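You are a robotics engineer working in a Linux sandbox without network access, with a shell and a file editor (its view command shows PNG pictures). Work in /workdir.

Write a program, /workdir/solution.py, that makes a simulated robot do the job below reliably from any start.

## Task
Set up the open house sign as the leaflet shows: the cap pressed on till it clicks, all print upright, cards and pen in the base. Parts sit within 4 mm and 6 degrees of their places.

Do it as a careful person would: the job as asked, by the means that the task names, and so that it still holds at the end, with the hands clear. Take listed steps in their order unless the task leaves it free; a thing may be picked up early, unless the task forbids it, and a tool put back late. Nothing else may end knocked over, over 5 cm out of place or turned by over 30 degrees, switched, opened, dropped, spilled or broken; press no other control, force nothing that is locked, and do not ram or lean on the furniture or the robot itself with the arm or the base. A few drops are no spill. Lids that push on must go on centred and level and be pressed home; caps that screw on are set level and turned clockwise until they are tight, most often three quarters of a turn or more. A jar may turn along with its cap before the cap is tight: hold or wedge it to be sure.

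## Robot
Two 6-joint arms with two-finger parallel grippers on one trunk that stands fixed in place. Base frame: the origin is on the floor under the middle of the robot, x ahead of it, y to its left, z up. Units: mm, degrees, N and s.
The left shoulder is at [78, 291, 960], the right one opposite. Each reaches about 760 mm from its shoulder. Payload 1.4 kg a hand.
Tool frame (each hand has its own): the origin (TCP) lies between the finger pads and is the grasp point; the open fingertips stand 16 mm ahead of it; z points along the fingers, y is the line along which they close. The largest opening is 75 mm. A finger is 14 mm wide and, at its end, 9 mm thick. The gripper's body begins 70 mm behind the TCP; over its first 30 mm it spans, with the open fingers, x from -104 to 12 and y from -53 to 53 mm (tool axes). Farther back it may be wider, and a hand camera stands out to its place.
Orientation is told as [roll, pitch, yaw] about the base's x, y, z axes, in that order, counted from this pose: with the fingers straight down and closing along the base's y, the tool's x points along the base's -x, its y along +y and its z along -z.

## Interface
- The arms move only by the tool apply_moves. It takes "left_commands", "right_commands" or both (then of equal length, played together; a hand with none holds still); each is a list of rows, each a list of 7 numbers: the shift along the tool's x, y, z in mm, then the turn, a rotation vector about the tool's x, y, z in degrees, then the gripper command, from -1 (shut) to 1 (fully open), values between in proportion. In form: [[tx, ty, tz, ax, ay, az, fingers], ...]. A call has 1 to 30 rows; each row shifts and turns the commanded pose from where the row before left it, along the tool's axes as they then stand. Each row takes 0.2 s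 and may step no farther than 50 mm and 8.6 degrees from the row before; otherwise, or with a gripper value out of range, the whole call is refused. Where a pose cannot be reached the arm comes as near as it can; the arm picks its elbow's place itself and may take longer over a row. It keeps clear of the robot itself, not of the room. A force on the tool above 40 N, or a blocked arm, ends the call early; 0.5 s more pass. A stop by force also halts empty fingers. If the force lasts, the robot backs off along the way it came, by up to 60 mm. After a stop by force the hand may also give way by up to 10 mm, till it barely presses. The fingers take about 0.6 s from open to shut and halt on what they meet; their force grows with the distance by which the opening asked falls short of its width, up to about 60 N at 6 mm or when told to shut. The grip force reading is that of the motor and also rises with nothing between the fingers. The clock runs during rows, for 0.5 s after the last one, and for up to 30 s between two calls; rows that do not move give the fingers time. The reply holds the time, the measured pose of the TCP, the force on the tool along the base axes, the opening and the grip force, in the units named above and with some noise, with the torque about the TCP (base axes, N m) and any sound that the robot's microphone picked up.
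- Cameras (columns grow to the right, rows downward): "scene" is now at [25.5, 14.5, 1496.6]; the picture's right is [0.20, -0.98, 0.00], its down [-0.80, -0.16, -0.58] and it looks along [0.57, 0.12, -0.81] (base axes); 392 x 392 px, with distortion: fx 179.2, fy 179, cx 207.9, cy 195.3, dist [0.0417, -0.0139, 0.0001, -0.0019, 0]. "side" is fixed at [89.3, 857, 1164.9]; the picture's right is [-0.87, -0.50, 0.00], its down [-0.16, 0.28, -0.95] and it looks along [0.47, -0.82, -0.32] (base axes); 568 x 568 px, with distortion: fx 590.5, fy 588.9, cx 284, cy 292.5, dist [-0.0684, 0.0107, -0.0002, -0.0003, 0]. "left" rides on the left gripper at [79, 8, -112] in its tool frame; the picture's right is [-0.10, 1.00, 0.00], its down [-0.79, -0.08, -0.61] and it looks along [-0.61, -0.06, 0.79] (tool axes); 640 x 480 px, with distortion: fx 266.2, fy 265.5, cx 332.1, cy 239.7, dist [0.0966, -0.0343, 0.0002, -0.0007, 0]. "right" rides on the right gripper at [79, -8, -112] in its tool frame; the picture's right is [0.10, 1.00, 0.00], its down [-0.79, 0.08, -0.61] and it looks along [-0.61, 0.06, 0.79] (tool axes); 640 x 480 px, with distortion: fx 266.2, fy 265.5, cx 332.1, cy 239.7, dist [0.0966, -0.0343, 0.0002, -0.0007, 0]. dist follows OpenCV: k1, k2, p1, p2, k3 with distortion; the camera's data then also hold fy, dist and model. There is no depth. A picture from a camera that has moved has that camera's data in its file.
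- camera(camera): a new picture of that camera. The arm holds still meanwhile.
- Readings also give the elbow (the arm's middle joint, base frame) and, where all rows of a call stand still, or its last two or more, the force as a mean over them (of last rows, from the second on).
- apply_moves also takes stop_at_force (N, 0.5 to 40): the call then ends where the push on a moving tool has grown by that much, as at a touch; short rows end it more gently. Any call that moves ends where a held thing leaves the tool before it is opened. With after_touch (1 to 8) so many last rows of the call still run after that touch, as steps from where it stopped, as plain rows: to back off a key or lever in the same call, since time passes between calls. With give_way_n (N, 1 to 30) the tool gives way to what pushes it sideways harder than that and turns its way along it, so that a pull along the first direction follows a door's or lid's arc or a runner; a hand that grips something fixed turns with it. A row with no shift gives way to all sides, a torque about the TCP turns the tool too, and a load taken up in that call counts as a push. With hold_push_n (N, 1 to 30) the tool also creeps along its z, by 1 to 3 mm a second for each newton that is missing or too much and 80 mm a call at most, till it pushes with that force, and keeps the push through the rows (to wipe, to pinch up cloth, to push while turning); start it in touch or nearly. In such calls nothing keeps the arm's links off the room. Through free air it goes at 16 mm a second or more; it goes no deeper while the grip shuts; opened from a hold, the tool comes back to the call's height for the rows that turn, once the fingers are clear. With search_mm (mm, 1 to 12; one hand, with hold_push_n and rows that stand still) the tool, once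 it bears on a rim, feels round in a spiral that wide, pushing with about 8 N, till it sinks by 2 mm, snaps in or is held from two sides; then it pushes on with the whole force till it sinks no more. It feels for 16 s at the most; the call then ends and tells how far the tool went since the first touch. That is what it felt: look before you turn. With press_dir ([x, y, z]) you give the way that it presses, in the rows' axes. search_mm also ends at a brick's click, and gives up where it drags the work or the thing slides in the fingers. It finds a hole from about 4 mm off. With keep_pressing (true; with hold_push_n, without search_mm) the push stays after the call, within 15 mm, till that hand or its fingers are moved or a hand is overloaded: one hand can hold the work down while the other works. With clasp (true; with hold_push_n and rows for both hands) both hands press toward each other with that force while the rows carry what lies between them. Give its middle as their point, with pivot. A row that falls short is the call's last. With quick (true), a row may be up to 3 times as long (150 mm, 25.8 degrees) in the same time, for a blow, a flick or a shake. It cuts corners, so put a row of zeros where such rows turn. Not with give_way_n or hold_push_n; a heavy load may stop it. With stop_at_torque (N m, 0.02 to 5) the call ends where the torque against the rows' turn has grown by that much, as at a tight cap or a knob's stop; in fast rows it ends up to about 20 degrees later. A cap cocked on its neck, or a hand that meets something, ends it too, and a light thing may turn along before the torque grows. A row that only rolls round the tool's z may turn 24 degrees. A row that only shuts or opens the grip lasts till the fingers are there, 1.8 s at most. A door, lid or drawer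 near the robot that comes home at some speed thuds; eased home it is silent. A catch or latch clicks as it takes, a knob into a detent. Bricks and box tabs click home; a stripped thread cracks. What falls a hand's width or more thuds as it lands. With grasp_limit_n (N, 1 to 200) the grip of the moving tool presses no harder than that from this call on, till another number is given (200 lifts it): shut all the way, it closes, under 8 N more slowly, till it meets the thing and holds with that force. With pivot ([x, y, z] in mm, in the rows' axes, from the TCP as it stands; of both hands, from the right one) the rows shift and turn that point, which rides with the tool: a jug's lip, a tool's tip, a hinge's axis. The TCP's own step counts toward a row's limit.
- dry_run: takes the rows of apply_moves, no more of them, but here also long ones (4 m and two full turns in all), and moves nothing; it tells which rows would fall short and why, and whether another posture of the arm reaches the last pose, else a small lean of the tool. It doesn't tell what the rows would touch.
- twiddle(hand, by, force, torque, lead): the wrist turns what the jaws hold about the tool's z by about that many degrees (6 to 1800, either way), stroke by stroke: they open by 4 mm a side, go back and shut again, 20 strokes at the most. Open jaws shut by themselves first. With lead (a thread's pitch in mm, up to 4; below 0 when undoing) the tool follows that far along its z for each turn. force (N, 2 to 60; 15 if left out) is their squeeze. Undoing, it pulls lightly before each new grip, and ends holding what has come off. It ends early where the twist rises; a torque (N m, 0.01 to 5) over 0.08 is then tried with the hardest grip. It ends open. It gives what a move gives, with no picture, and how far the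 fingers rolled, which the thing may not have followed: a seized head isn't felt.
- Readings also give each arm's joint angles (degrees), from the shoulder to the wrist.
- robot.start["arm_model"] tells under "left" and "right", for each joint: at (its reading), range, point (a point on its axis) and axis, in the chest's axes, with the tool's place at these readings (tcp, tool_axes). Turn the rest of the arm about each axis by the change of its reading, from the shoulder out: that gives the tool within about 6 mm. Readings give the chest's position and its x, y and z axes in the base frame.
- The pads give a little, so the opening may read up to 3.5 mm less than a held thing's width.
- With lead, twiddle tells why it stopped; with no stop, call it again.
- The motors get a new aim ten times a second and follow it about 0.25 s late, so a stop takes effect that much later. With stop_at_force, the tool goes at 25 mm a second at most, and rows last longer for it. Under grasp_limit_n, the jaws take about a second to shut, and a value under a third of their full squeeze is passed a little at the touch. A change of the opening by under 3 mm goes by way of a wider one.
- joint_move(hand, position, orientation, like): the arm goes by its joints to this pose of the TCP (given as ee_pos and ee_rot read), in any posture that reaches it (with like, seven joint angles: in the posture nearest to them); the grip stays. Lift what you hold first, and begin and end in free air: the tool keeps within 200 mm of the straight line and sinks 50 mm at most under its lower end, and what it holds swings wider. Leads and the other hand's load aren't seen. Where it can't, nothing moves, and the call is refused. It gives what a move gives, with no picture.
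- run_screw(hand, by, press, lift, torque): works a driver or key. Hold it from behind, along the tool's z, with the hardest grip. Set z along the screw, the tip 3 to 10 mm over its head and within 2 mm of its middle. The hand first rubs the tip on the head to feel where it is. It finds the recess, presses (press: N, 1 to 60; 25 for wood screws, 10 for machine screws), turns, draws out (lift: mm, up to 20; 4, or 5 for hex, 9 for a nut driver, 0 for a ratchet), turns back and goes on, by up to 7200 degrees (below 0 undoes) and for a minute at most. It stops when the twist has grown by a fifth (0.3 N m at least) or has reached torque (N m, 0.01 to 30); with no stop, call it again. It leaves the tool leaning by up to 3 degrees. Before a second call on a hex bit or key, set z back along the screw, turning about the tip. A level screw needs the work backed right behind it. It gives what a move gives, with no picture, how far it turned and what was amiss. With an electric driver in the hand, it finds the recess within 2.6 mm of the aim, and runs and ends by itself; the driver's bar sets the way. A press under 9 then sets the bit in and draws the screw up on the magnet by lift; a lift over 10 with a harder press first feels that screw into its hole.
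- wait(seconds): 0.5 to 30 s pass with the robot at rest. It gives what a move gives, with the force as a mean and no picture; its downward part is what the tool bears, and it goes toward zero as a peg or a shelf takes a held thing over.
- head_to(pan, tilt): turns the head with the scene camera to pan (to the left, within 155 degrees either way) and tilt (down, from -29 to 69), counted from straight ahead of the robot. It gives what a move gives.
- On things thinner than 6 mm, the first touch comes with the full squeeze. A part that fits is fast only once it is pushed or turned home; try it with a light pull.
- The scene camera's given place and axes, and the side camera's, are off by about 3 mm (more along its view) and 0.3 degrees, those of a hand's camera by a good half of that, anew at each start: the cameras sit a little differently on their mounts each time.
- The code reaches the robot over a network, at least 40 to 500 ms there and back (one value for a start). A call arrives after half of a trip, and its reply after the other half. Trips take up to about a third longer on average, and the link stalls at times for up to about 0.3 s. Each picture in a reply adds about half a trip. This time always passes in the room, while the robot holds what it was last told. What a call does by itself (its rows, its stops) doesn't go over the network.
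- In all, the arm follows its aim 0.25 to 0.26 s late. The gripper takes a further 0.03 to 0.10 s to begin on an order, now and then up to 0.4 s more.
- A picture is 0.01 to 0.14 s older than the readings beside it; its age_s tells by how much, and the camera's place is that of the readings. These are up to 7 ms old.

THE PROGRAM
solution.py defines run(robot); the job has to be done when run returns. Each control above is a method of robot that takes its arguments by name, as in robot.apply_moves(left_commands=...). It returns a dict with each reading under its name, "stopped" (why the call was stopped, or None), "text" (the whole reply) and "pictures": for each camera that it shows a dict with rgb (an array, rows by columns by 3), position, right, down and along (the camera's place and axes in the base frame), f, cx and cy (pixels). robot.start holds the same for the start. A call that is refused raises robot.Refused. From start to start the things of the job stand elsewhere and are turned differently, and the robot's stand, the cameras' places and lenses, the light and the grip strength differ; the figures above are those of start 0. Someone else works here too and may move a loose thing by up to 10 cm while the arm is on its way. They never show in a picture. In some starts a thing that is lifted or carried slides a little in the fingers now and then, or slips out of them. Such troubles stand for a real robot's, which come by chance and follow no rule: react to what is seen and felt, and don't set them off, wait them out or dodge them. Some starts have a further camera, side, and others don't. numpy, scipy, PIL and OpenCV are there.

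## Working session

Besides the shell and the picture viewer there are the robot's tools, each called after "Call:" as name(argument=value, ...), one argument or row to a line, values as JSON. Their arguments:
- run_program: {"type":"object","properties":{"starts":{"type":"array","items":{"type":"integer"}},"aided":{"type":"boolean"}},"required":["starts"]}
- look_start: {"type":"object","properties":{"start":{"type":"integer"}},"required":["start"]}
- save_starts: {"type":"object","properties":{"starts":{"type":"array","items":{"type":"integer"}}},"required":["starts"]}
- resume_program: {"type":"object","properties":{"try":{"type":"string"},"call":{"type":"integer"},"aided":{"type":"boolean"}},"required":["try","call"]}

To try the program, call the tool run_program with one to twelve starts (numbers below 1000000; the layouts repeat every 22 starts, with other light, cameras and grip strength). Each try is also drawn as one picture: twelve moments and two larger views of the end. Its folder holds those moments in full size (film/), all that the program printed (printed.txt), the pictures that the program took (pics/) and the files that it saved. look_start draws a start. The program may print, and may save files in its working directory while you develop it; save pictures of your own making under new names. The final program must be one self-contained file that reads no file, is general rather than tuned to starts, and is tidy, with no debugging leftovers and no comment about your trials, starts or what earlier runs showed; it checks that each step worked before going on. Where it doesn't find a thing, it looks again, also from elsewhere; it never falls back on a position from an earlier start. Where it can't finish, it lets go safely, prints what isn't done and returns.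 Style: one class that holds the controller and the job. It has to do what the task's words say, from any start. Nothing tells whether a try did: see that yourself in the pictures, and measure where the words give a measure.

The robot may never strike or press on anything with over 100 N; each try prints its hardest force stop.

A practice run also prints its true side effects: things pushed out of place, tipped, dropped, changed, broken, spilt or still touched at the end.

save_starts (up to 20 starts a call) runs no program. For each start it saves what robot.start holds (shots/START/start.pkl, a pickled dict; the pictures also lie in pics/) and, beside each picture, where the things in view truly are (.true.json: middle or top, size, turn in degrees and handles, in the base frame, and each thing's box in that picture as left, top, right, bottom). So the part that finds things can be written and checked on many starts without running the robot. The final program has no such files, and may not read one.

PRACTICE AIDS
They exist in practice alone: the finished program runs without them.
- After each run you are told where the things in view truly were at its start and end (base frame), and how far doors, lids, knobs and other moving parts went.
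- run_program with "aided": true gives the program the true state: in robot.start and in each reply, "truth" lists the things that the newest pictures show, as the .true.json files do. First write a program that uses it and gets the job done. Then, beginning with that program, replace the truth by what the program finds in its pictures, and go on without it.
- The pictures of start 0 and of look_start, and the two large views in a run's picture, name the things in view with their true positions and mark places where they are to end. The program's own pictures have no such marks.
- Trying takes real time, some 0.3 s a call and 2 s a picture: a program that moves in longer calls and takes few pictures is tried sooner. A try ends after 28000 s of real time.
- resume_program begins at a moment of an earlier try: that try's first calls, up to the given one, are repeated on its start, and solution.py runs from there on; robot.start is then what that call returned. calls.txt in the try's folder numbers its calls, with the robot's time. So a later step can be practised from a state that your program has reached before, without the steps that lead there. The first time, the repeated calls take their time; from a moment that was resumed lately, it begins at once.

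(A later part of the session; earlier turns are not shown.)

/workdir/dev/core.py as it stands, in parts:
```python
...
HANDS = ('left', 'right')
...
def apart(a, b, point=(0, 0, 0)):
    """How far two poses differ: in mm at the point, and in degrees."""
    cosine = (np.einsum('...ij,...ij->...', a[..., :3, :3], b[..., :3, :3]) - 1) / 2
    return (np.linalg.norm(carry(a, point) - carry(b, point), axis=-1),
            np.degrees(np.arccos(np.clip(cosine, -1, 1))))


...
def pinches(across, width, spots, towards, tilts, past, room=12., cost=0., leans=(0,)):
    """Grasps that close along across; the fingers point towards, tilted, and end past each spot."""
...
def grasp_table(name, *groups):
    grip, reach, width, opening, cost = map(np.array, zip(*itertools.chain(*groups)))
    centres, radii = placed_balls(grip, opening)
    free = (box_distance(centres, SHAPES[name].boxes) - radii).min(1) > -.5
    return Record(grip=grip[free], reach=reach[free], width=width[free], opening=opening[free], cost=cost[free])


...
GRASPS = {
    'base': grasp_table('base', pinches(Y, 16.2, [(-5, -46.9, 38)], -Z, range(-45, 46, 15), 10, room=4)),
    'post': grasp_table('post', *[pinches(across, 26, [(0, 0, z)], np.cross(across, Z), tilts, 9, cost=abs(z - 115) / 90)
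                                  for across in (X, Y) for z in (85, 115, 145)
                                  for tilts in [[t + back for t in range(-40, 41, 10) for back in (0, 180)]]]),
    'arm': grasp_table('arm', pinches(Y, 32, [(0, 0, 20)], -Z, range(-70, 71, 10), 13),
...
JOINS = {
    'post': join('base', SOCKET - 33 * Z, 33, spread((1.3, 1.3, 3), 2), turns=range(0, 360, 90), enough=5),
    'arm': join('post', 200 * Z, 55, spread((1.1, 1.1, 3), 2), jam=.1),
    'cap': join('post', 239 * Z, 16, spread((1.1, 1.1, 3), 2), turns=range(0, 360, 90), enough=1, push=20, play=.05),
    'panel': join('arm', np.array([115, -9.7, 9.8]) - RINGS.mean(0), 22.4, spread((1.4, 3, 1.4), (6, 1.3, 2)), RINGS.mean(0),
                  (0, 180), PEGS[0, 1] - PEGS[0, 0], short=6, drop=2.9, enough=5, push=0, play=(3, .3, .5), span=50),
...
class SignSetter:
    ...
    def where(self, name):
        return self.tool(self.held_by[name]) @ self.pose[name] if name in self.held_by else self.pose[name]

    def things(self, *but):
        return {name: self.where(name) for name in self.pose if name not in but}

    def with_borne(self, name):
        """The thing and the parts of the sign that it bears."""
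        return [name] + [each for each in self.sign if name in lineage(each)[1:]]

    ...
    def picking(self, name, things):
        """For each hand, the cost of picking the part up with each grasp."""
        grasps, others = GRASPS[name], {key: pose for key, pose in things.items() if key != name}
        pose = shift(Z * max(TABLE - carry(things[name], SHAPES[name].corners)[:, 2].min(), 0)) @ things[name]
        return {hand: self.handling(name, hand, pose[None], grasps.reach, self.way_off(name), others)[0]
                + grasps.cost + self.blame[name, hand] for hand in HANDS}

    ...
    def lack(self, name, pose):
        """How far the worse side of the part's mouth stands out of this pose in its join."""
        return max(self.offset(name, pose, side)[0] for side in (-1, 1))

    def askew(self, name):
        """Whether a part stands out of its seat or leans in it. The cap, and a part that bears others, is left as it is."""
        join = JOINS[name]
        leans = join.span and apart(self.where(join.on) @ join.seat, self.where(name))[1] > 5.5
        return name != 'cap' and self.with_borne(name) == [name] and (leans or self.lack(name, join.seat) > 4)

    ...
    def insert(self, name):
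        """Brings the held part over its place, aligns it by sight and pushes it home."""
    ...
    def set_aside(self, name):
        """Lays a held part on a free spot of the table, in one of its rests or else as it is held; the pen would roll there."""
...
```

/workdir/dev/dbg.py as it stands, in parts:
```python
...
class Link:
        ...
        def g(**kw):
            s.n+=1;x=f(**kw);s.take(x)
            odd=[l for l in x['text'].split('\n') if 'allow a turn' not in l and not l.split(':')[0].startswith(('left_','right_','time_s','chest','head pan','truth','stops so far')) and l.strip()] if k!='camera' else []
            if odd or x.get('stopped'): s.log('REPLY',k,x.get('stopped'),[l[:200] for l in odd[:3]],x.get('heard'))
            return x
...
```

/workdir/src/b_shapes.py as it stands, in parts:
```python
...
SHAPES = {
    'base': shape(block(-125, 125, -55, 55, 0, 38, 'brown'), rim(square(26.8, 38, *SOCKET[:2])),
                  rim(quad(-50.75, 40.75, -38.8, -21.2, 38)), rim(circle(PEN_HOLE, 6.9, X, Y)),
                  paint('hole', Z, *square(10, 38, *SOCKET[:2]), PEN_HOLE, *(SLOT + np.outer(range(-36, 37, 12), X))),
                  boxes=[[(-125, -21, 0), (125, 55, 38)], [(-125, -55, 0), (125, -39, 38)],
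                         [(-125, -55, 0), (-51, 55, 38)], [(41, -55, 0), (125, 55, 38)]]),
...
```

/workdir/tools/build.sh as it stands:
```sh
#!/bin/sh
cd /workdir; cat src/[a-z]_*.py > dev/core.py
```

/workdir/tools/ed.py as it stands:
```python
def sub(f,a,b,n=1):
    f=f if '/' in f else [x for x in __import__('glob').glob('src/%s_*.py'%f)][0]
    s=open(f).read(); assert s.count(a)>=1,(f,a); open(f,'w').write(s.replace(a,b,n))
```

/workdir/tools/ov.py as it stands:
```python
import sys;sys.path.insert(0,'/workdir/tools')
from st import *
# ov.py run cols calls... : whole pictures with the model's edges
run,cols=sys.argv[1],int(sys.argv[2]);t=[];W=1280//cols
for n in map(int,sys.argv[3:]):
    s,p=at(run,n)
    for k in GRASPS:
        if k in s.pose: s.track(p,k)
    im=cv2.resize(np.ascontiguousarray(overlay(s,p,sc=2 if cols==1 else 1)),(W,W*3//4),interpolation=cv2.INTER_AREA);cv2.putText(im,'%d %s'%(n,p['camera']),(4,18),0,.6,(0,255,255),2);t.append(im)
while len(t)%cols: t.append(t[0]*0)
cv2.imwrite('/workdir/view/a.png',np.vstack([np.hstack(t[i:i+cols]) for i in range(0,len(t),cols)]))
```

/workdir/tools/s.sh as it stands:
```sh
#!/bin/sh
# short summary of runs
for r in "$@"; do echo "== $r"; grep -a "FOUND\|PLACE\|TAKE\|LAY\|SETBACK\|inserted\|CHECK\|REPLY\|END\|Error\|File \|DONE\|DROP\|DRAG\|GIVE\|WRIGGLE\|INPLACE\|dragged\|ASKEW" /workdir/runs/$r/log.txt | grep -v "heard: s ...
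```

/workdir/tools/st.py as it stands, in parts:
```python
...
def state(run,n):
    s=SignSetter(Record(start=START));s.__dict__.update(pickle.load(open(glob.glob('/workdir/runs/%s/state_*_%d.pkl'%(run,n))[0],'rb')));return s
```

```bash
cd /workdir; sed -n '/PLACE/,/the base is not to be found/p' runs/040_start369/log.txt | grep -av "SAVED" | cut -c1-190 | head -150
```

```text
[27] PLACE [563.5  61.2] -83 inf -> [396.   29.1] -80 45
[27] TAKE base left 1
[29] look left base 0.96[-5.4  4.2  0.1] ~ str 0.71 car 0.79
[31] look left base 0.93[-5.2  3.7  0.2] ~ car 0.87
[33] look left base 0.90[-5.3  3.4  0.1] ~ car 0.92
[34] grip left 0 -> 15.9 56.6
[36] look left base 0.94[-5.1  3.4  0.2] ~ car 0.85
[36] in hand [-0.8  0.1  0.8 -0.3 -0.2  0.2] width 15.9 lag [ 0.3 -5.3 -2.7 -2.4  0.5 -0.1]
[36] LAY base [396.   29.1 740. ] -80
[38] look left base 0.89[-5.   3.   0.7] ~ pan 1.00
[41] REPLY apply_moves stopped in row 1 (left hand): the force on the tool passed its limit at 40 N (the readings are from after the stop); the commanded pose is now the measured one ['stopp
[43] grip left 24.2 -> 29.5 0.0
[45] look left base 0.95[-4.9  1.7  0.1] ~ pan 0.88 pen 0.91
[45] DONE base
[45] TAKE post left 9
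[48] look left post 0.82[-7.8  2.7 -0.1] ~ bas 1.00 arm 0.85 cap 0.64
[50] look left post 0.81[-7.9  2.7 -0. ] ~ bas 0.94 arm 0.84 cap 0.52
[52] look left post 0.76[-7.9  2.7 -0. ] ~ bas 0.90 arm 0.78
[53] grip left 0 -> 25.0 56.7
[55] look left post 0.73[-6.3  2.5  0.3] ~ bas 1.00 arm 0.81 cap 0.52
[55] in hand [ 1.2  0.2  1.2 -0.  -0.1  0.5] width 25.0 lag [ 0.2 -3.  -0.5  1.1 -0.8  0.7]
[55] INSERT post
[59] look left post 0.88[-6.3  1.2 -0.6] ~ bas 1.00 arm 0.93 pan 0.92
[60] watch right from [-104.  -252.   291.5] doubt 2.17
[61] look right base 0.91[-5.4  2.1  0. ] post 0.80[-5.9  2.2  1.8] ~ arm 1.00 pan 1.00 str 0.63 car 1.00
[61]    offset 54.3 [ 0.8 -3.3  0. ] [-0.5 -0.4 -1.4] doubt 0.50
[63] look left base 0.81[-5.3  1.8 -0. ] post 0.70[-5.7  2.6  1.4] ~ arm 0.91 pan 0.92
[63]    offset 40.0 [-0.2  0.1  0. ] [ 0.1 -0.  -0.3] doubt 0.42
[64] look right base 0.92[-5.4  1.9 -0. ] post 0.78[-5.7  2.4  1.2] ~ arm 0.97 pan 1.00 str 0.83 car 1.00
[64]    offset 39.7 [-0.4  0.3  0. ] [ 0.2  0.2 -0.2] doubt 0.32
[65] settle left 1 miss [-0.5 -0.3 -0.1 -0.   0.1 -0.1]
[66] look left base 0.85[-5.3  1.9 -0. ] post 0.62[-5.2  2.2  1.8] ~ arm 0.91 pan 0.92
[66]    offset 36.4 [0.6 0.4 0. ] [ 0.1 -0.1  0.2] doubt 0.31
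[67] look right base 0.95[-5.4  1.9 -0. ] post 0.82[-5.3  2.1  1.8] ~ arm 0.95 pan 1.00 str 0.95 car 1.00
[67]    offset 36.4 [0.5 0.4 0. ] [ 0.1 -0.1  0.2] doubt 0.27
[68] push post F -1 along 31.4 [0.2 0.3 0. ] [-0.   0.2  0.3] lag [ 0.3  1.1 -1.  -2.1  1.2  0.7]
[69] push post F -1 along 32.1 [0.4 3.2 0. ] [0.9 0.  1. ] lag [ 0.2  1.7 -1.  -1.7  0.2  0.8]
[70] push post F 0 along 32.1 [1.9 3.  0. ] [0.8 0.1 0.7] lag [-0.9  0.7 -0.7  1.7 -2.7  1.6]
[71] push post F 2 along 31.8 [0.5 3.4 0. ] [ 1.2 -0.3  0.3] lag [ 0.  -0.7  0.9  0.8 -0.3  1.5]
[72] push post F 4 along 31.8 [1.1 3.  0. ] [ 1.3 -0.1  0.2] lag [ 0.1 -0.3  1.3  2.3 -0.9  1.7]
[73] push post F 6 along 31.7 [2.9 2.5 0. ] [ 1.2 -0.1 -0.2] lag [ 0.   0.2  1.8  3.9 -1.5  1.9]
[74] push post F 8 along 16.3 [-0.7 -3.9  0. ] [-1.2 -0.7  0.2] lag [ 0.4 -0.6  1.9  4.2 -0.8 -0.7]
[75] push post F -1 along 9.0 [-1.3 -4.3  0. ] [-0.7  0.5 -0.1] lag [-0.   1.1  0.5 -2.5  0.8 -1. ]
[76] push post F -1 along 0.9 [-1.6 -3.1  0. ] [-0.4  0.5  0.2] lag [-0.   1.2  0.4 -3.1  1.9 -0.8]
[77] look left base 0.85[-4.8  2.1 -0. ] post 0.00[-5.6  2.5  0.7] ~ arm 0.89 pan 0.96
[77]    offset 1.3 [ 0.1 -0.2  0. ] [-0.3  0.6 -0.6] doubt 3.31
[78] look right base 0.86[-5.   2.4 -0. ] post 0.80[-5.6  2.9  0.6] ~ arm 0.97 pan 0.96 str 0.97 car 1.00
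[78]    offset 1.2 [ 0.1 -0.4  0. ] [-0.5  0.6 -0.5] doubt 0.61
[79] grip left 50.0 -> 50.0 0.1
[81] look left post 0.94[-5.2  1.9  0.4] ~ bas 0.91 arm 0.83 pan 0.88
[82] look right post 0.90[-5.7  1.8  1.5] ~ bas 0.87 arm 1.00 pan 0.96 str 0.97 car 1.00
[84] watch left from [-152.3   91.4   44.5] doubt 0.82
[85] look left post 0.93[-5.6  1.9  1.7] ~ bas 0.87 str 0.84 car 0.96 pen 0.96
[87] watch left from [-45.1  43.8 109.7] doubt 0.82
[88] look left post 0.83[-5.9  1.9  1.6] ~ bas 0.84 pan 0.83 str 0.94
[88] SETBACK post it sits askew ['work', 'bring', 'bring', 'insert', 'insert', 'check', 'check']
[89] grip left 75.0 -> 74.8 0.1
[90] grip right 75.0 -> 74.9 0.1
[93] watch left from [ 35.1 374.7 138.9] doubt 1.56
[94] look left base 0.76[-5.   1.8 -0. ] ~ pos 1.00 arm 0.77 pan 0.92
[95] watch left from [-43.1  56.4 102.9] doubt 2.28
[96] look left post 0.87[-5.5  1.3  1.5] ~ bas 0.73 arm 0.81
[96] PLACE [397.1  28.7] -79 41
[96] DONE base
[96] RETAKE post [ 0.1  0.1 53. ]
[96] TAKE post right 36
[96] route right False None 0.0s
[101] look right post 1.00[-4.9  1.2  1.5] ~ bas 0.82 arm 0.97 cap 0.64 pan 1.00
[103] look right post 1.00[-5.1  1.2  1.5] ~ bas 0.86 arm 1.00 pan 1.00
[105] look right post 0.97[-5.1  1.2  1.5] ~ bas 0.95 arm 0.99 pan 0.94
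[106] grip right 0 -> 25.3 56.4
[108] look right post 0.89[-4.7  1.7  2.2] ~ bas 0.67 arm 0.99 pan 0.81
[108] in hand [-0.1 -0.3 -0.5 -0.3  1.  -0.1] width 25.2 lag [-0.2 -4.7 -3.1 -0.6  2.6 -2.2]
[108] INSERT post
[111] find base 0.08(228,231,758 yaw -90) 0.04(225,572,758 yaw -93)
[111] look right post 0.92[-5.1  0.6  1.4] ~ bas 0.32 arm 0.99 pan 0.89
[112] watch left from [ 74.3  70.6 308.1] doubt 3.73
[114] find base 0.07(227,358,758 yaw -89) 0.05(229,-118,758 yaw 90)
[114] look left base 0.31[  9.2   3.9 -28.2] post 0.74[-5.7  1.4  1.4] ~ arm 0.52
[114]    offset 33.0 [  0.8 -19.3   0. ] [-4.6 -0.4  0.9] doubt 2.96
[115] watch left from [ 42.7  85.4 339. ] doubt 2.97
[117] find base 0.05(230,-131,758 yaw 91) 0.04(227,358,758 yaw -88)
[117] look left base 0.57[  9.2   3.9 -28.2] post 0.81[-5.1  1.3  1.3] ~ arm 0.58
[117]    offset 33.8 [  0.6 -18.1   0. ] [-4.3 -0.3  1. ] doubt 2.94
[119] watch left from [  0.2 219.9 287.3] doubt 2.95
[121] find base 0.09(227,318,758 yaw 90) 0.06(229,-119,758 yaw -89)
[121] look left base 0.35[  8.2   2.8 -28.2] post 0.68[-6.1  1.7  1.3] ~ arm 0.88
[121]    offset 35.8 [ -0.3 -16.4   0. ] [-4.  0.  1.] doubt 2.93
[121] SETBACK post its place is not to be seen ['work', 'bring', 'bring', 'insert', 'insert']
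[122] grip left 75.0 -> 74.8 0.1
[124] find base 0.08(228,231,758 yaw -89) 0.04(230,-113,758 yaw 90)
[124] look right post 0.92[-6.1  1.8  0.4] ~ bas 0.29 arm 0.95 pan 0.90
[127] find base 0.07(229,-119,758 yaw -89) 0.05(372,32,758 yaw -78)
[127] look left  ~ bas 0.29 pos 0.66 arm 0.88
[129] look left  ~ bas 0.82 pos 0.89 arm 0.56 pan 0.73 str 1.00
[131] look left  ~ arm 0.83 cap 0.97
[134] find base 0.07(228,231,757 yaw -89) 0.07(307,95,758 yaw -177)
[134] look left  ~ bas 0.38 arm 0.94 cap 0.81
[134] INSERT post
[136] look right post 1.00[-5.7  1.5  1.1] ~ bas 0.90 arm 1.00 cap 0.74 pan 1.00
[137] watch left from [-97.1 211.9 252.2] doubt 1.98
[139] find base 0.04(302,71,761 yaw 5) 0.04(229,-144,758 yaw -89)
[139] look left base 0.33[ 6.6  9.5 -9.4] post 0.76[-4.7  1.5 -0.3] ~ arm 0.86 cap 0.67 pan 0.67
[139]    offset 19.1 [  6.3 -15.9   0. ] [-4.4 -1.4  1.9] doubt 1.99
[141] watch left from [ 63.9  70.  214.7] doubt 1.94
[143] find base 0.07(229,-131,758 yaw 90) 0.04(229,625,759 yaw 30)
[143] look left base 0.36[ 8.6 -0.5 -9.4] post 0.93[-5.3  1.9  0.8] ~ 
[143]    offset 24.0 [ -5.  -14.1   0. ] [-3.3  1.1  0.6] doubt 1.00
[145] watch left from [-102.1  231.4  261.3] doubt 0.97
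[146] look left base 0.62[-5.4  2.1 -0.9] post 0.84[-5.4  2.7  0.4] ~ arm 0.74 cap 0.74 pan 0.75
[146]    offset 12.1 [ 0.1 -0.4  0. ] [-2.2 -2.4  0.2] doubt 0.80
[148] look right base 0.82[ 3.9  6.  -6. ] post 0.91[-5.3  2.2 -0.4] ~ arm 0.98 pan 1.00
[148]    offset 17.2 [  2.8 -10.3   0. ] [-2.  -2.   0.4] doubt 1.69
[149] look left base 0.73[-5.2  1.6 -0.6] post 0.85[-5.5  2.2 -0.2] ~ arm 0.72 cap 0.80 pan 0.84
[149]    offset 12.0 [ 0.5 -0.3  0. ] [-2.3 -2.2  0.2] doubt 0.33
[162] SETBACK post the hand does not get there ['work', 'bring', 'bring', 'insert', 'insert', 'settle', 'settle']
[163] grip left 75.0 -> 74.8 0.0
[163] LAY post [473.6 204.7 753. ] -167
[168] find base 0.06(229,-171,758 yaw 90) 0.05(228,399,758 yaw -88)
[168] look right post 0.77[-4.4  3.6 -1.4] ~ bas 0.14
[171] grip right 50.0 -> 49.9 0.0
[174] find base 0.08(228,-173,758 yaw -89) 0.03(437,197,758 yaw 13)
[174] look right post 0.63[ -4.3   5.8 -15. ] ~ bas 0.14
[176] watch right from [-58.2 -81.8 153.3] doubt 1.56
[178] find base 0.11(229,-245,758 yaw -89) 0.05(228,-40,758 yaw -89)
[178] look right base 0.15[ -26.5 -150.5  -24.6] ~ pos 0.51 arm 0.32 cap 0.37
[179] watch left from [-50.5 234.6 199.5] doubt 1.92
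[181] find base 0.04(227,463,758 yaw -89) 0.03(489,168,758 yaw 9)
[181] look left base 0.13[ -26.5 -150.5  -24.6] ~ pos 0.34 pan 0.93
[183] watch right from [-165.6 -139.6  209.3] doubt 2.22
[185] find base 0.07(226,456,758 yaw -89) 0.03(483,-489,758 yaw 77)
[185] look right base 0.25[ -26.6 -150.5  -24.6] ~ pos 0.48 arm 0.28 cap 0.80 pan 0.90 str 1.00
[187] watch left from [-112.4  121.5  399.9] doubt 2.49
[189] find base 0.04(426,204,759 yaw 29) 0.03(480,-489,758 yaw 78)
[189] look left base 0.09[ -26.8 -150.1  -24.7] ~ pos 0.84 pan 0.98 str 0.59
[193] find base 0.06(231,-57,759 yaw 92) 0.03(440,193,757 yaw 19)
[193] look left  ~ bas 0.08 pos 0.77 arm 0.73 cap 0.74
[196] find base 0.04(444,168,758 yaw -163) 0.04(226,358,758 yaw -88)
[196] look left  ~ bas 0.02 pos 0.63 arm 0.67 cap 0.82 pan 0.85 str 1.00
[198] look left  ~ pos 0.38 arm 0.84 cap 0.73
[200] look left  ~ pos 0.13 arm 0.91 cap 0.81
[204] find base 0.13(232,-51,758 yaw -89) 0.03(225,574,758 yaw -93)
[204] look right  ~ bas 0.09 pos 1.00 str 1.00 car 0.88 pen 0.89
[206] look right  ~ pos 0.80 pan 0.91 str 0.79 pen 0.87
[209] find base 0.07(232,-57,758 yaw -87) 0.07(229,-200,757 yaw 90)
[209] look right  ~ bas 0.13 pos 0.82 arm 0.88 car 0.87
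[212] find base 0.07(228,-31,757 yaw -89) 0.06(226,526,758 yaw 92)
[212] look right  ~ bas 0.23 pos 0.73 arm 0.95 cap 0.88 car 0.83
[213] watch right from [-85.5  22.1 177.6] doubt 2.72
[215] find base 0.09(234,-26,757 yaw 90) 0.04(223,574,758 yaw -92)
```

View /workdir/runs/040_start369/film.png

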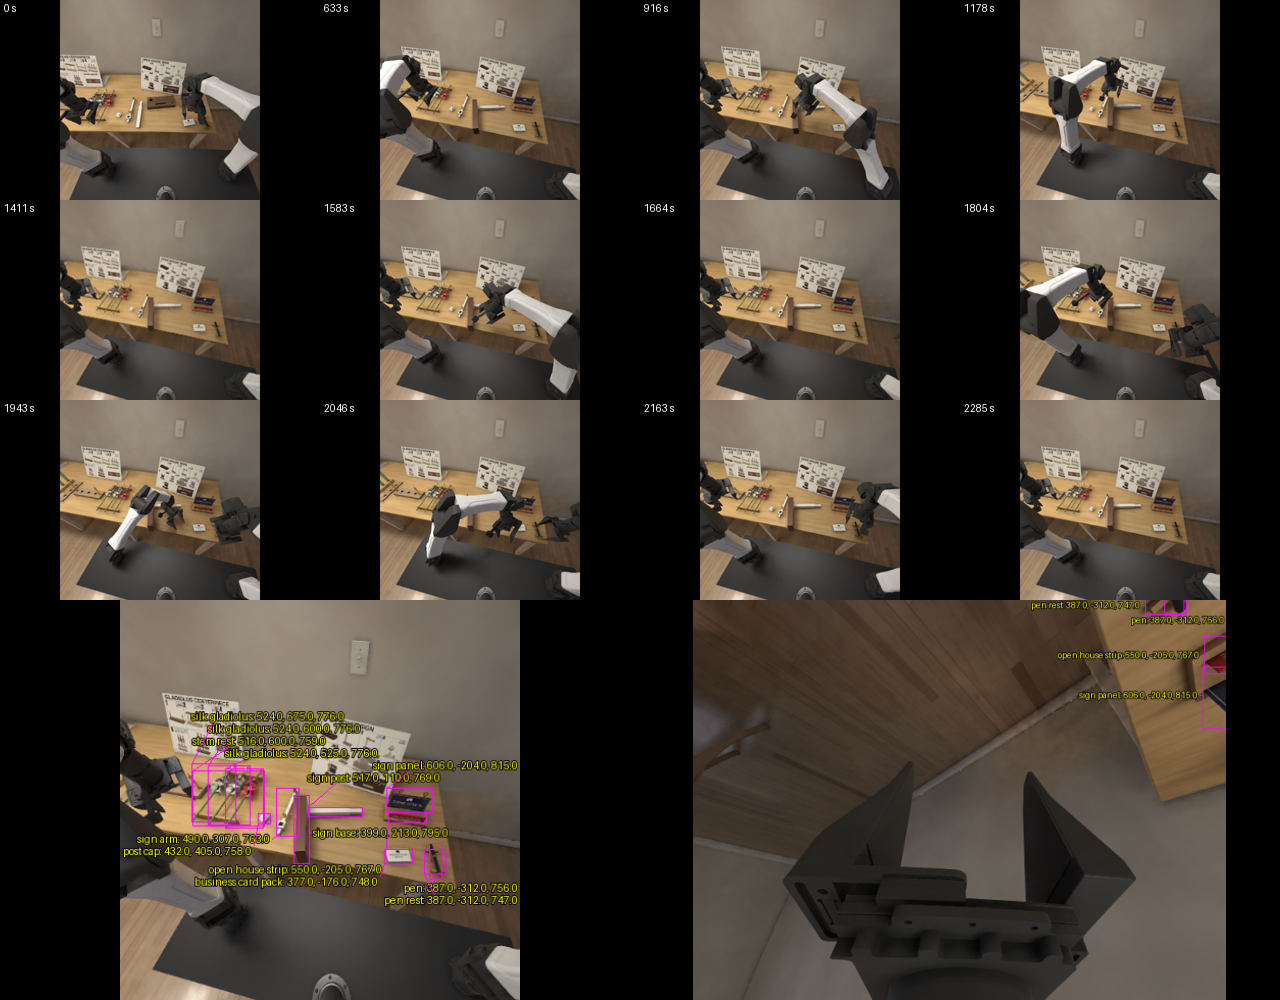

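```bash
cd /workdir; sed -n '/RETAKE arm/,/no way to bring/p' runs/040_start366/log.txt | grep -av "SAVED\|^\[[0-9]*\] look [a-z]*  ~\|settle" | cut -c1-150 | awk 'NR<32 || /SETB|TAKE|LAY|find|track|PLACE|REPLY|INSERT/' | head -90
```

```text
[170] RETAKE arm [ 1.2 -0.4 75. ]
[170] TAKE arm left 0
[176] look left arm 0.84[2.7 2.5 0.5] ~ pos 0.78 pan 1.00
[178] look left arm 0.78[2.3 2.5 0.4] ~ pos 0.82 pan 0.96
[180] look left arm 0.83[2.2 2.6 0.5] ~ pos 0.72 pan 1.00
[182] grip left 0 -> 31.5 56.6
[184] look left arm 0.69[ 2.2  2.5 -0.7] ~ pos 0.30 pan 0.98
[184] in hand [-2.1  0.1 -0.5 -0.  -1.3 -0.1] width 31.5 lag [ 0.5 -1.6 -0.9  0.1  0.7 -0.5]
[184] INSERT arm
[188] look left arm 0.67[ 1.6  3.5 -3.2] ~ pos 0.27 pan 0.98
[190] watch right from [-100.9 -148.6   88.2] doubt 2.52
[191] look right post 0.33[  3.1   4.1 -32.5] arm 0.74[2.8 3.6 0.3] ~ bas 0.89 cap 0.81 car 0.56
[191]    offset 75.9 [ 1.8 -1.1  0. ] [ 0.5 -0.3 -0. ] doubt 2.66
[194] watch right from [   7.1 -238.6   18.6] doubt 2.48
[195] look right post 0.50[  3.9   3.9 -32.5] arm 0.72[3.5 4.  0.2] ~ 
[195]    offset 62.9 [-0.2 -1.6  0. ] [ 0.1 -0.1  0. ] doubt 2.51
[197] watch right from [-119.6 -153.2  158.3] doubt 2.45
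[198] look right post 0.51[  4.1   3.  -32.5] arm 0.83[2.9 3.5 0.3] ~ bas 0.86
[198]    offset 62.8 [-0.9  0.8  0. ] [-0.1 -0.3 -0.1] doubt 2.50
[200] look left post 0.35[  4.1   3.  -32.6] arm 0.76[2.6 3.2 0.6] ~ pan 0.99
[200]    offset 62.3 [-1.2  0.4  0. ] [-0.1 -0.1 -0.1] doubt 2.47
[201] look right post 0.48[  4.1   3.  -32.6] arm 0.78[2.7 3.9 0. ] ~ bas 0.88
[201]    offset 61.0 [-1.2  2.1  0. ] [-0.2 -0.6 -0.8] doubt 2.59
[203] look left post 0.38[  4.    4.  -32.6] arm 0.71[2.  2.6 0.9] ~ pan 0.97
[203]    offset 59.5 [-1.3 -1.6  0. ] [-0.2  0.5  0.1] doubt 2.44
[204] look right post 0.44[  4.    4.  -32.6] arm 0.88[2.  3.5 0.8] ~ bas 0.86
[204]    offset 59.4 [-1.3 -1.6  0. ] [-0.2  0.4  0. ] doubt 2.44
[206] look left post 0.34[  3.    4.  -32.6] arm 0.66[ 2.   3.1 -1.2] ~ pan 0.95
[206]    offset 59.3 [ 0.6 -0.4  0. ] [ 0.5  1.  -0.2] doubt 2.46
[207] look right post 0.45[  3.    4.  -32.6] arm 0.82[ 2.5  3.9 -0.1] ~ bas 0.88
[207]    offset 59.0 [1.  0.6 0. ] [ 0.3  0.  -0.4] doubt 2.67
[290] SETBACK arm it does not go in ['work', 'bring', 'bring', 'insert', 'insert']
[302] INSERT arm
[418] SETBACK arm it does not go in ['work', 'bring', 'bring', 'insert', 'insert']
[430] TAKE arm right 34
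[442] INSERT arm
[456] SETBACK arm its place is not to be seen ['work', 'bring', 'bring', 'insert', 'insert']
[480] INPLACE post False False TRUE [ 76.8  84.4 -98.5] yaw -52 tilt 101
[480] find post 0.42p(562,281,773 yaw -77) 0.12(754,845,752 yaw 85)
[480] tracked post 0.86
[480] TAKE post left 25
[490] SETBACK post no free way ['work', 'bring', 'bring', 'carry_to', 'travel']
[500] find arm 0.12p(610,75,758 yaw -16) 0.05(758,316,801 yaw 14)
[503] find arm 0.10p(528,98,765 yaw -15) 0.04(778,-3,798 yaw -16)
[506] find arm 0.13(807,29,758 yaw 0) 0.11p(530,94,769 yaw -18)
[508] find arm 0.36p(532,96,765 yaw -15) 0.12p(804,29,762 yaw 0)
[508] tracked arm 0.98
[511] TAKE post right 162
[522] REPLY apply_moves None ["left hand out of reach, approached as far as the arm can: row 1 (row 1: the arm can't take that pose from this posture;
[525] INSERT post
[566] SETBACK arm no way to bring it to its place ['work', 'bring', 'bring', 'first_move']
```

```bash
cd /workdir; grep -a "REAL ASKEW" runs/040_start*/log.txt | cut -c1-150; N=40 sh tools/s.sh 040_start364 040_start367 040_start368 | grep -a "==\|RETAKE\|SETB\|inserted\|INPLACE" | cut -c1-130
```

```text
== 040_start364
[278] inserted cap TRUE [ 3.4 -0.8  0. ] yaw 181 tilt 1 [ 1.3 -0.7  0.  -0.4 -0.1  1.4]
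[325] inserted panel TRUE [ 1.3  0.6 -3.8] yaw 0 tilt 2 [ 0.7  0.7  0.  -0.   0.2 -0.1]
[392] SETBACK strip it sits askew ['work', 'bring', 'bring', 'insert', 'insert', 'check', 'check']
[399] RETAKE strip [ 1.1 -0.6 42. ]
[449] inserted strip TRUE [ 3.2  0.6 -3. ] yaw 0 tilt 2 [-0.1 -1.1 -0.1 -0.5 -0.3 -0.2]
[526] SETBACK cards it sits askew ['work', 'bring', 'bring', 'insert', 'insert', 'check', 'check']
[533] SETBACK cards no way to bring it to its place ['work', 'bring', 'bring', 'first_move']
[557] SETBACK cards no way to bring it to its place ['work', 'bring', 'bring', 'first_move']
[565] SETBACK cards no way to bring it to its place ['work', 'bring', 'bring', 'first_move']
[590] INPLACE cards True True TRUE [-1.5  0.3  0. ] yaw 0 tilt 0
[644] inserted pen TRUE [-2.5  1.7  0. ] yaw 14 tilt 2 [ 0.5  1.2  0.2  0.8 -1.9  0. ]
[657] SETBACK panel it sits askew ['work', 'check', 'check']
[664] SETBACK panel no way to bring it to its place ['work', 'bring', 'bring', 'first_move']
[686] SETBACK panel no way to bring it to its place ['work', 'bring', 'bring', 'first_move']
[694] SETBACK panel no way to bring it to its place ['work', 'bring', 'bring', 'first_move']
[718] INPLACE panel True True TRUE [ 1.3  0.6 -3.8] yaw 0 tilt 2
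== 040_start367
[383] SETBACK panel it sits askew ['work', 'bring', 'bring', 'insert', 'insert', 'check', 'check']
[391] SETBACK panel no way to bring it to its place ['work', 'bring', 'bring', 'first_move']
[415] RETAKE panel [-19.6  29.   10.1]
[452] inserted panel TRUE [ 1.4  2.7 -3.8] yaw 0 tilt 2 [ 0.2  0.5 -0.1 -0.2  0.  -0.6]
[520] inserted strip TRUE [ 3.8  2.2 -3. ] yaw 0 tilt 2 [-0.6 -0.5  0.2  0.8  0.  -0. ]
[544] SETBACK cards the hand does not get there ['work', 'bring', 'bring', 'take', 'take', 'take', 'settle', 'settle']
[628] inserted cards TRUE [-1.5  0.6  0. ] yaw 0 tilt 0 [-1.2  1.3  0.   1.1 -0.5 -0.1]
[824] SETBACK pen it sits askew ['work', 'bring', 'bring', 'insert', 'insert', 'check', 'check']
[831] RETAKE pen [ 0.2 -0.2 47. ]
[867] inserted pen TRUE [-0.4  1.6  0. ] yaw -11 tilt 0 [ 0.4 -0.2  0.4  0.5 -0.2  0. ]
[885] SETBACK cards it sits askew ['work', 'check', 'check']
[908] SETBACK cards no way to bring it to its place ['work', 'bring', 'bring', 'first_move']
[915] SETBACK cards no way to bring it to its place ['work', 'bring', 'bring', 'first_move']
[941] INPLACE cards True True TRUE [-1.4 -0.   0. ] yaw 1 tilt 0
== 040_start368
[347] SETBACK panel it sits askew ['work', 'bring', 'bring', 'insert', 'insert', 'check', 'check']
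[353] SETBACK panel no way to bring it to its place ['work', 'bring', 'bring', 'first_move']
[380] INPLACE panel True False TRUE [ 0.5  1.3 -3.8] yaw 0 tilt 2
[380] RETAKE panel [ -7.9 -34.2   9.8]
[419] inserted panel TRUE [ 1.9 -0.4 -3.8] yaw 0 tilt 2 [ 1.5  0.1  0.4 -0.4 -0.1  0.7]
[463] inserted strip TRUE [ 3.6 -0.4 -3. ] yaw 0 tilt 2 [ 0.9  0.2 -0.4  0.4 -0.1  0. ]
[525] inserted cards TRUE [-1.1  0.7  0. ] yaw 0 tilt 0 [-0.9  0.8  0.5 -0.1  0.1  0.1]
[573] SETBACK pen it sits askew ['work', 'bring', 'bring', 'insert', 'insert', 'check', 'check']
[579] RETAKE pen [ 0.1 -0.  47. ]
[622] inserted pen TRUE [0.1 0.3 0. ] yaw -49 tilt 0 [-0.1 -0.5 -0.2  0.1  0.2 -0. ]
[639] SETBACK cards it sits askew ['work', 'check', 'check']
[645] SETBACK cards no way to bring it to its place ['work', 'bring', 'bring', 'first_move']
[667] SETBACK cards no way to bring it to its place ['work', 'bring', 'bring', 'first_move']
[675] SETBACK cards no way to bring it to its place ['work', 'bring', 'bring', 'first_move']
[699] INPLACE cards True True TRUE [-1.1  0.7  0. ] yaw 0 tilt 0
```

```bash
cd /workdir; cat tools/st.py; ls runs/040_start366/*.pkl | tail -8; sed -n '/^\[566\] SETB/,$p' runs/040_start366/log.txt | grep -a "find\|tracked\|arm 0.[0-9]*\[" | cut -c1-130 | head -20; python tools/ov.py 040_start366 2 508 $(ls runs/040_start366/ov | grep pkl | sed 's/.pkl//' | awk '$1>566' | sed -n '3p')
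```

```text
import os; os.environ['OMP_NUM_THREADS']='1'
import sys,glob;sys.path.insert(0,'/workdir/dev')
from dbg import *
START=pickle.load(open('/workdir/shots/0/start.pkl','rb'))
def at(run,n):
    """state before picture n, with the picture"""
    s=SignSetter(Record(start=START));cams=s.cameras
    b,p=pickle.load(open('/workdir/runs/%s/ov/%03d.pkl'%(run,n),'rb'));s.__dict__.update(pickle.loads(b))
    p['rgb']=cv2.imread('/workdir/runs/%s/ov/%03d_raw.png'%(run,n))[...,::-1].copy();return s,develop(p)
def state(run,n):
    s=SignSetter(Record(start=START));s.__dict__.update(pickle.load(open(glob.glob('/workdir/runs/%s/state_*_%d.pkl'%(run,n))[0],'rb')));return s
runs/040_start366/state_took_arm_113.pkl
runs/040_start366/state_took_arm_184.pkl
runs/040_start366/state_took_arm_442.pkl
runs/040_start366/state_took_arm_94.pkl
runs/040_start366/state_took_post_34.pkl
runs/040_start366/state_took_post_489.pkl
runs/040_start366/state_took_post_50.pkl
runs/040_start366/state_took_post_525.pkl
[573] look right arm 0.34[5.7 7.6 8.1] ~ bas 0.88 pan 0.93
[576] look left arm 0.39[5.8 7.6 8.1] ~ bas 0.96 pos 0.96 car 1.00
[578] look right arm 0.32[5.8 7.6 8.1] ~ bas 0.95 pos 0.98
[580] look left arm 0.38[5.8 7.6 8.1] ~ bas 0.89 pan 0.91 str 0.79
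[601] find arm 0.49(529,92,756 yaw -12) 0.08(788,33,764 yaw 3)
[601] tracked arm 1.00
[622] find arm 0.61(529,92,756 yaw -12) 0.06p(800,241,788 yaw 19)
[622] tracked arm 1.00
[629] look right arm 0.82[ 2.4  4.2 -0.6] ~ bas 0.89
[651] find arm 0.44(530,92,756 yaw -12) 0.05(757,237,802 yaw 34)
[651] tracked arm 1.00
[657] look right arm 0.87[ 1.9  4.4 -1.2] ~ bas 0.94 pan 0.86
```

View /workdir/view/a.png

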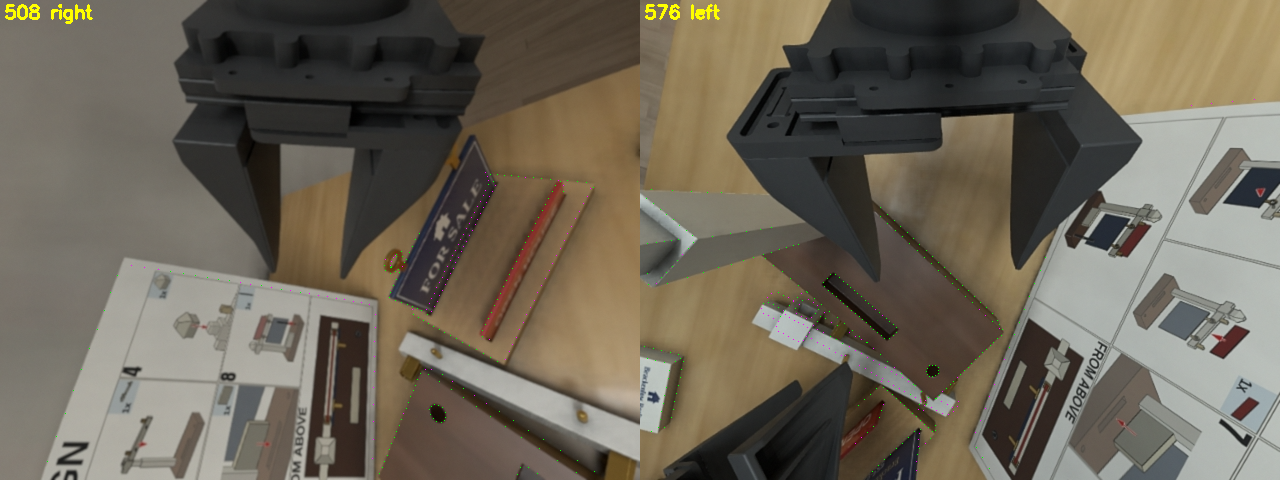

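```bash
cd /workdir; grep -n "'arm'" -B1 -A8 src/b_shapes.py | head -50; grep -n "PEGS\|CLIP" src/b_shapes.py | head; python - <<'E'
import sys;sys.path.insert(0,'tools')
from st import *
print(SHAPES['arm'].boxes)
import glob
print(sorted(glob.glob('runs/040_start366/state_setback*')))
E
```

```text
125-    'strip': shape(block(-75, 75, -2, 2, 0, 42, 'red', outline=True)),
126:    'arm': shape(prism(square(32, 0), square(32, 35), 'white'), rim(square(19, 35)),
127-                 block(-40, -15, -7, 7, 0, 23.7, 'white'), block(15, 205, -7, 7, 0, 23.7, 'white'),
128-                 *[block(x, x + 13, -5.5, 5.5, 24, 46, 'gold', '') for x in (36.5, 181)],
129-                 *[rod(peg, 2.9) for peg in PEGS],
130-                 piece(boxes=[[peg.min(0) - (3, 0, 3), peg.max(0) + (3, 0, 3)] for peg in PEGS])),
131-    'post': shape(prism(square(22.5, 0), square(25.9, 2), None, 'bottom'), prism(square(25.9, 2), square(25.9, 200), 'white'),
132-                  prism(square(17.9, 199), square(17.9, 253), 'white', 'top sides'),
133-                  prism(square(17.9, 253), square(15, 255), None, 'top')),
134-    'cards': shape(block(-44.5, 44.5, -8, 8, 0, 51, 'white'), paint('navy', -Y, (0, -8, 41), (-2, -8, 40), (2, -8, 40))),
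106:PEGS = np.array([[[x, -7, 12], [x, -27, 17.5]] for x in (65, 165)])
129:                 *[rod(peg, 2.9) for peg in PEGS],
130:                 piece(boxes=[[peg.min(0) - (3, 0, 3), peg.max(0) + (3, 0, 3)] for peg in PEGS])),
[[[-16.  -16.    0. ]
  [ 16.   16.   35. ]]

 [[-40.   -7.    0. ]
  [-15.    7.   23.7]]

 [[ 15.   -7.    0. ]
  [205.    7.   23.7]]

 [[ 36.5  -5.5  24. ]
  [ 49.5   5.5  46. ]]

 [[181.   -5.5  24. ]
  [194.    5.5  46. ]]

 [[ 62.  -27.    9. ]
  [ 68.   -7.   20.5]]

 [[162.  -27.    9. ]
  [168.   -7.   20.5]]]
['runs/040_start366/state_setback_164.pkl', 'runs/040_start366/state_setback_290.pkl', 'runs/040_start366/state_setback_418.pkl', 'runs/040_start366/state_setback_456.pkl', 'runs/040_start366/state_setback_490.pkl', 'runs/040_start366/state_setback_566.pkl', 'runs/040_start366/state_setback_601.pkl', 'runs/040_start366/state_setback_622.pkl', 'runs/040_start366/state_setback_629.pkl', 'runs/040_start366/state_setback_651.pkl', 'runs/040_start366/state_setback_657.pkl']
```

```bash
cd /workdir; python - <<'E'
import sys;sys.path.insert(0,'tools')
from st import *
import core
s=state('040_start366',657)
print(s.pose['arm'].round(2))
def test(tag,*groups):
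    core.GRASPS['arm']=g=grasp_table('arm',*groups)
    for h in HANDS: s.blame['arm',h]=0*g.cost
    c=s.picking('arm',s.things());print(tag,len(g.cost),{h:(int(np.isfinite(c[h]).sum()),round(c[h].min(),1)) for h in HANDS})
T=range(-45,46,15)
for room in (12,6):
  for x in (-30,85,115,140): test(('bar',x,room),pinches(Z,23.7,[(x,0,12)],Y,T,5,room=room))
  test(('sleeve',room),pinches(Z,35,[(0,-12,17.5)],Y,T,9,room=room))
E
```

```text
[[  1.   -0.    0.2 443.2]
 [ -0.2   0.    1.   87.9]
 [ -0.1  -1.    0.  755.5]
 [  0.    0.    0.    1. ]]
('bar', -30, 12) 13 {'left': (4, np.float64(1.5)), 'right': (4, np.float64(2.2))}
('bar', 85, 12) 10 {'left': (0, np.float64(inf)), 'right': (0, np.float64(inf))}
('bar', 115, 12) 11 {'left': (0, np.float64(inf)), 'right': (0, np.float64(inf))}
('bar', 140, 12) 9 {'left': (0, np.float64(inf)), 'right': (0, np.float64(inf))}
('sleeve', 12) 12 {'left': (4, np.float64(1.8)), 'right': (3, np.float64(3.1))}
('bar', -30, 6) 9 {'left': (3, np.float64(1.5)), 'right': (4, np.float64(2.2))}
('bar', 85, 6) 10 {'left': (2, np.float64(2.9)), 'right': (1, np.float64(6.3))}
('bar', 115, 6) 11 {'left': (0, np.float64(inf)), 'right': (0, np.float64(inf))}
('bar', 140, 6) 9 {'left': (0, np.float64(inf)), 'right': (0, np.float64(inf))}
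('sleeve', 6) 12 {'left': (4, np.float64(1.5)), 'right': (3, np.float64(2.9))}
```

```bash
cd /workdir; cat > /tmp/e2.py <<'E'
import sys
sys.path.insert(0,'tools')
from ed import sub
sub('g','''        """Whether a part stands out of its seat or leans in it. The cap, and a part that bears others, is left as it is."""
        join = JOINS[name]
        leans = join.span and apart(self.where(join.on) @ join.seat, self.where(name))[1] > 5.5
        return name != 'cap' and self.with_borne(name) == [name] and (leans or self.lack(name, join.seat) > 4)
''','''        """Whether a part with a loose fit stands out of its seat or leans in it."""
        join = JOINS[name]
        leans = join.span and apart(self.where(join.on) @ join.seat, self.where(name))[1] > 5.5
        return name in LOOSE_FITS and (leans or self.lack(name, join.seat) > 4)

    def needs_redoing(self, name):
        """Whether a part sits askew and can be gripped there."""
        return self.askew(name) and self.mishaps[name] < 5 and np.isfinite(list(self.picking(name, self.things()).values())).any()
''')
sub('g','''            if not self.askew(name):
                return
''','''            if not self.needs_redoing(name):
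                return
''')
sub('h','''< join.enough) and not self.askew(name):''','''< join.enough) and not self.needs_redoing(name):''')
sub('h','''if name not in self.sign or name == self.at_hand]''','''if name not in self.sign or name == self.at_hand or self.askew(name)]''')
sub('d','''SET_DOWN = ('post', 'arm', 'cap')     # these may be set down for a new grasp
''','''SET_DOWN = ('post', 'arm', 'cap')     # these may be set down for a new grasp
LOOSE_FITS = ('panel', 'strip', 'cards', 'pen')     # these come out of the sign without taking it along
''')
sub('d','''                       pinches(Y, 14, [(115, 0, 11)], Z, range(-45, 46, 15), 5, cost=3.)),''','''                       pinches(Z, 23.7, [(88, 0, 12), (-30, 0, 12)], Y, range(-30, 31, 15), 5, room=7, cost=7.),
                       pinches(Y, 14, [(115, 0, 11)], Z, range(-45, 46, 15), 5, cost=3.)),''')
sub('g','''        """Takes a part to its place in the sign, by as many grasps as it takes."""
''','''        """Takes a part to its place in the sign, by as many grasps as it takes."""
        for other in self.held_by.keys() - {name}:
            self.set_aside(other)
''')
E
python /tmp/e2.py; sh tools/build.sh; sed -n '/def set_aside/,/def work/p' dev/core.py; sed -n '/RETAKE arm/,/not to be seen/p' runs/040_start365/log.txt | grep -a "look\|SETB" | cut -c1-120 | head -12
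```

```text
    def set_aside(self, name):
        """Lays a held part on a free spot of the table, in one of its rests or else as it is held; the pen would roll there."""
        as_held = lying(name, shift(-self.where(name)[:3, 3]) @ self.where(name))
        choices = [self.free_places(name, rests, 300) for rests in (RESTS[name][name in STANDS:], [as_held])]
        if name == 'pen':
            choices.insert(0, self.pose['pen rest'] @ inverse(STANDS['pen'][1]) @ JOINS['pen'].turns)
        for places in choices:
            cost = self.placing(name, places)[self.held_by[name]][:, self.grasp]
            if np.isfinite(cost).any():
                return self.lay(name, places[cost.argmin()])

    def work(self):
[165] look left  ~ bas 0.96 pos 0.82 arm 0.81 pan 0.87
[168] look left arm 0.87[-1.9 -3.   1.1] ~ pos 0.66 pan 0.95 str 0.90
[170] look left arm 0.69[ 1.8 -3.7  0. ] ~ pos 0.81 pan 0.95 str 0.90
[172] look left arm 0.82[ 2.  -3.3 -0.1] ~ pos 0.83 pan 0.84 str 0.95
[175] look left arm 0.68[ 0.3 -3.2 -1.4] ~ pos 0.33 pan 0.92
[176] look left  ~ pos 0.30 arm 0.67 pan 0.92
[177] look scene  ~ bas 0.61 pos 0.60 arm 0.67 car 0.94
[179] look left arm 0.72[ 1.5 -2.9 -0.9] ~ pos 0.49 pan 0.90
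[182] look right post 0.46[  4.9   1.7 -21.3] arm 0.76[-0.7 -3.3  1.6] ~ 
[184] look right post 0.54[  5.    1.7 -21.3] arm 0.84[-0.3 -2.4  0.6] ~ bas 0.70 cap 0.73
[187] look right post 0.51[  5.2   1.4 -21.3] arm 0.73[ 1.2 -2.6  1.3] ~ bas 0.59
[187] SETBACK arm its place is not to be seen ['work', 'bring', 'bring', 'insert', 'insert']
```

```bash
cd /workdir; sh tools/build.sh; cp dev/core.py solution.py; cp solution.py /tmp/sol_041.py; python -c "import solution; print(len(solution.GRASPS['arm'].cost))"; python -m pyflakes solution.py 2>&1 | head; awk 'length>135' solution.py | wc -l; grep -n "print(\|open(\|pickle\|truth" solution.py
```

```text
69
python3.13: No module named pyflakes
1
2196:                print('Setback with the %s: %s.' % (self.at_hand or 'first look', setback))
2213:        print('Not in place: %s.' % ', '.join(missing) if missing else 'The sign is set up.')
```

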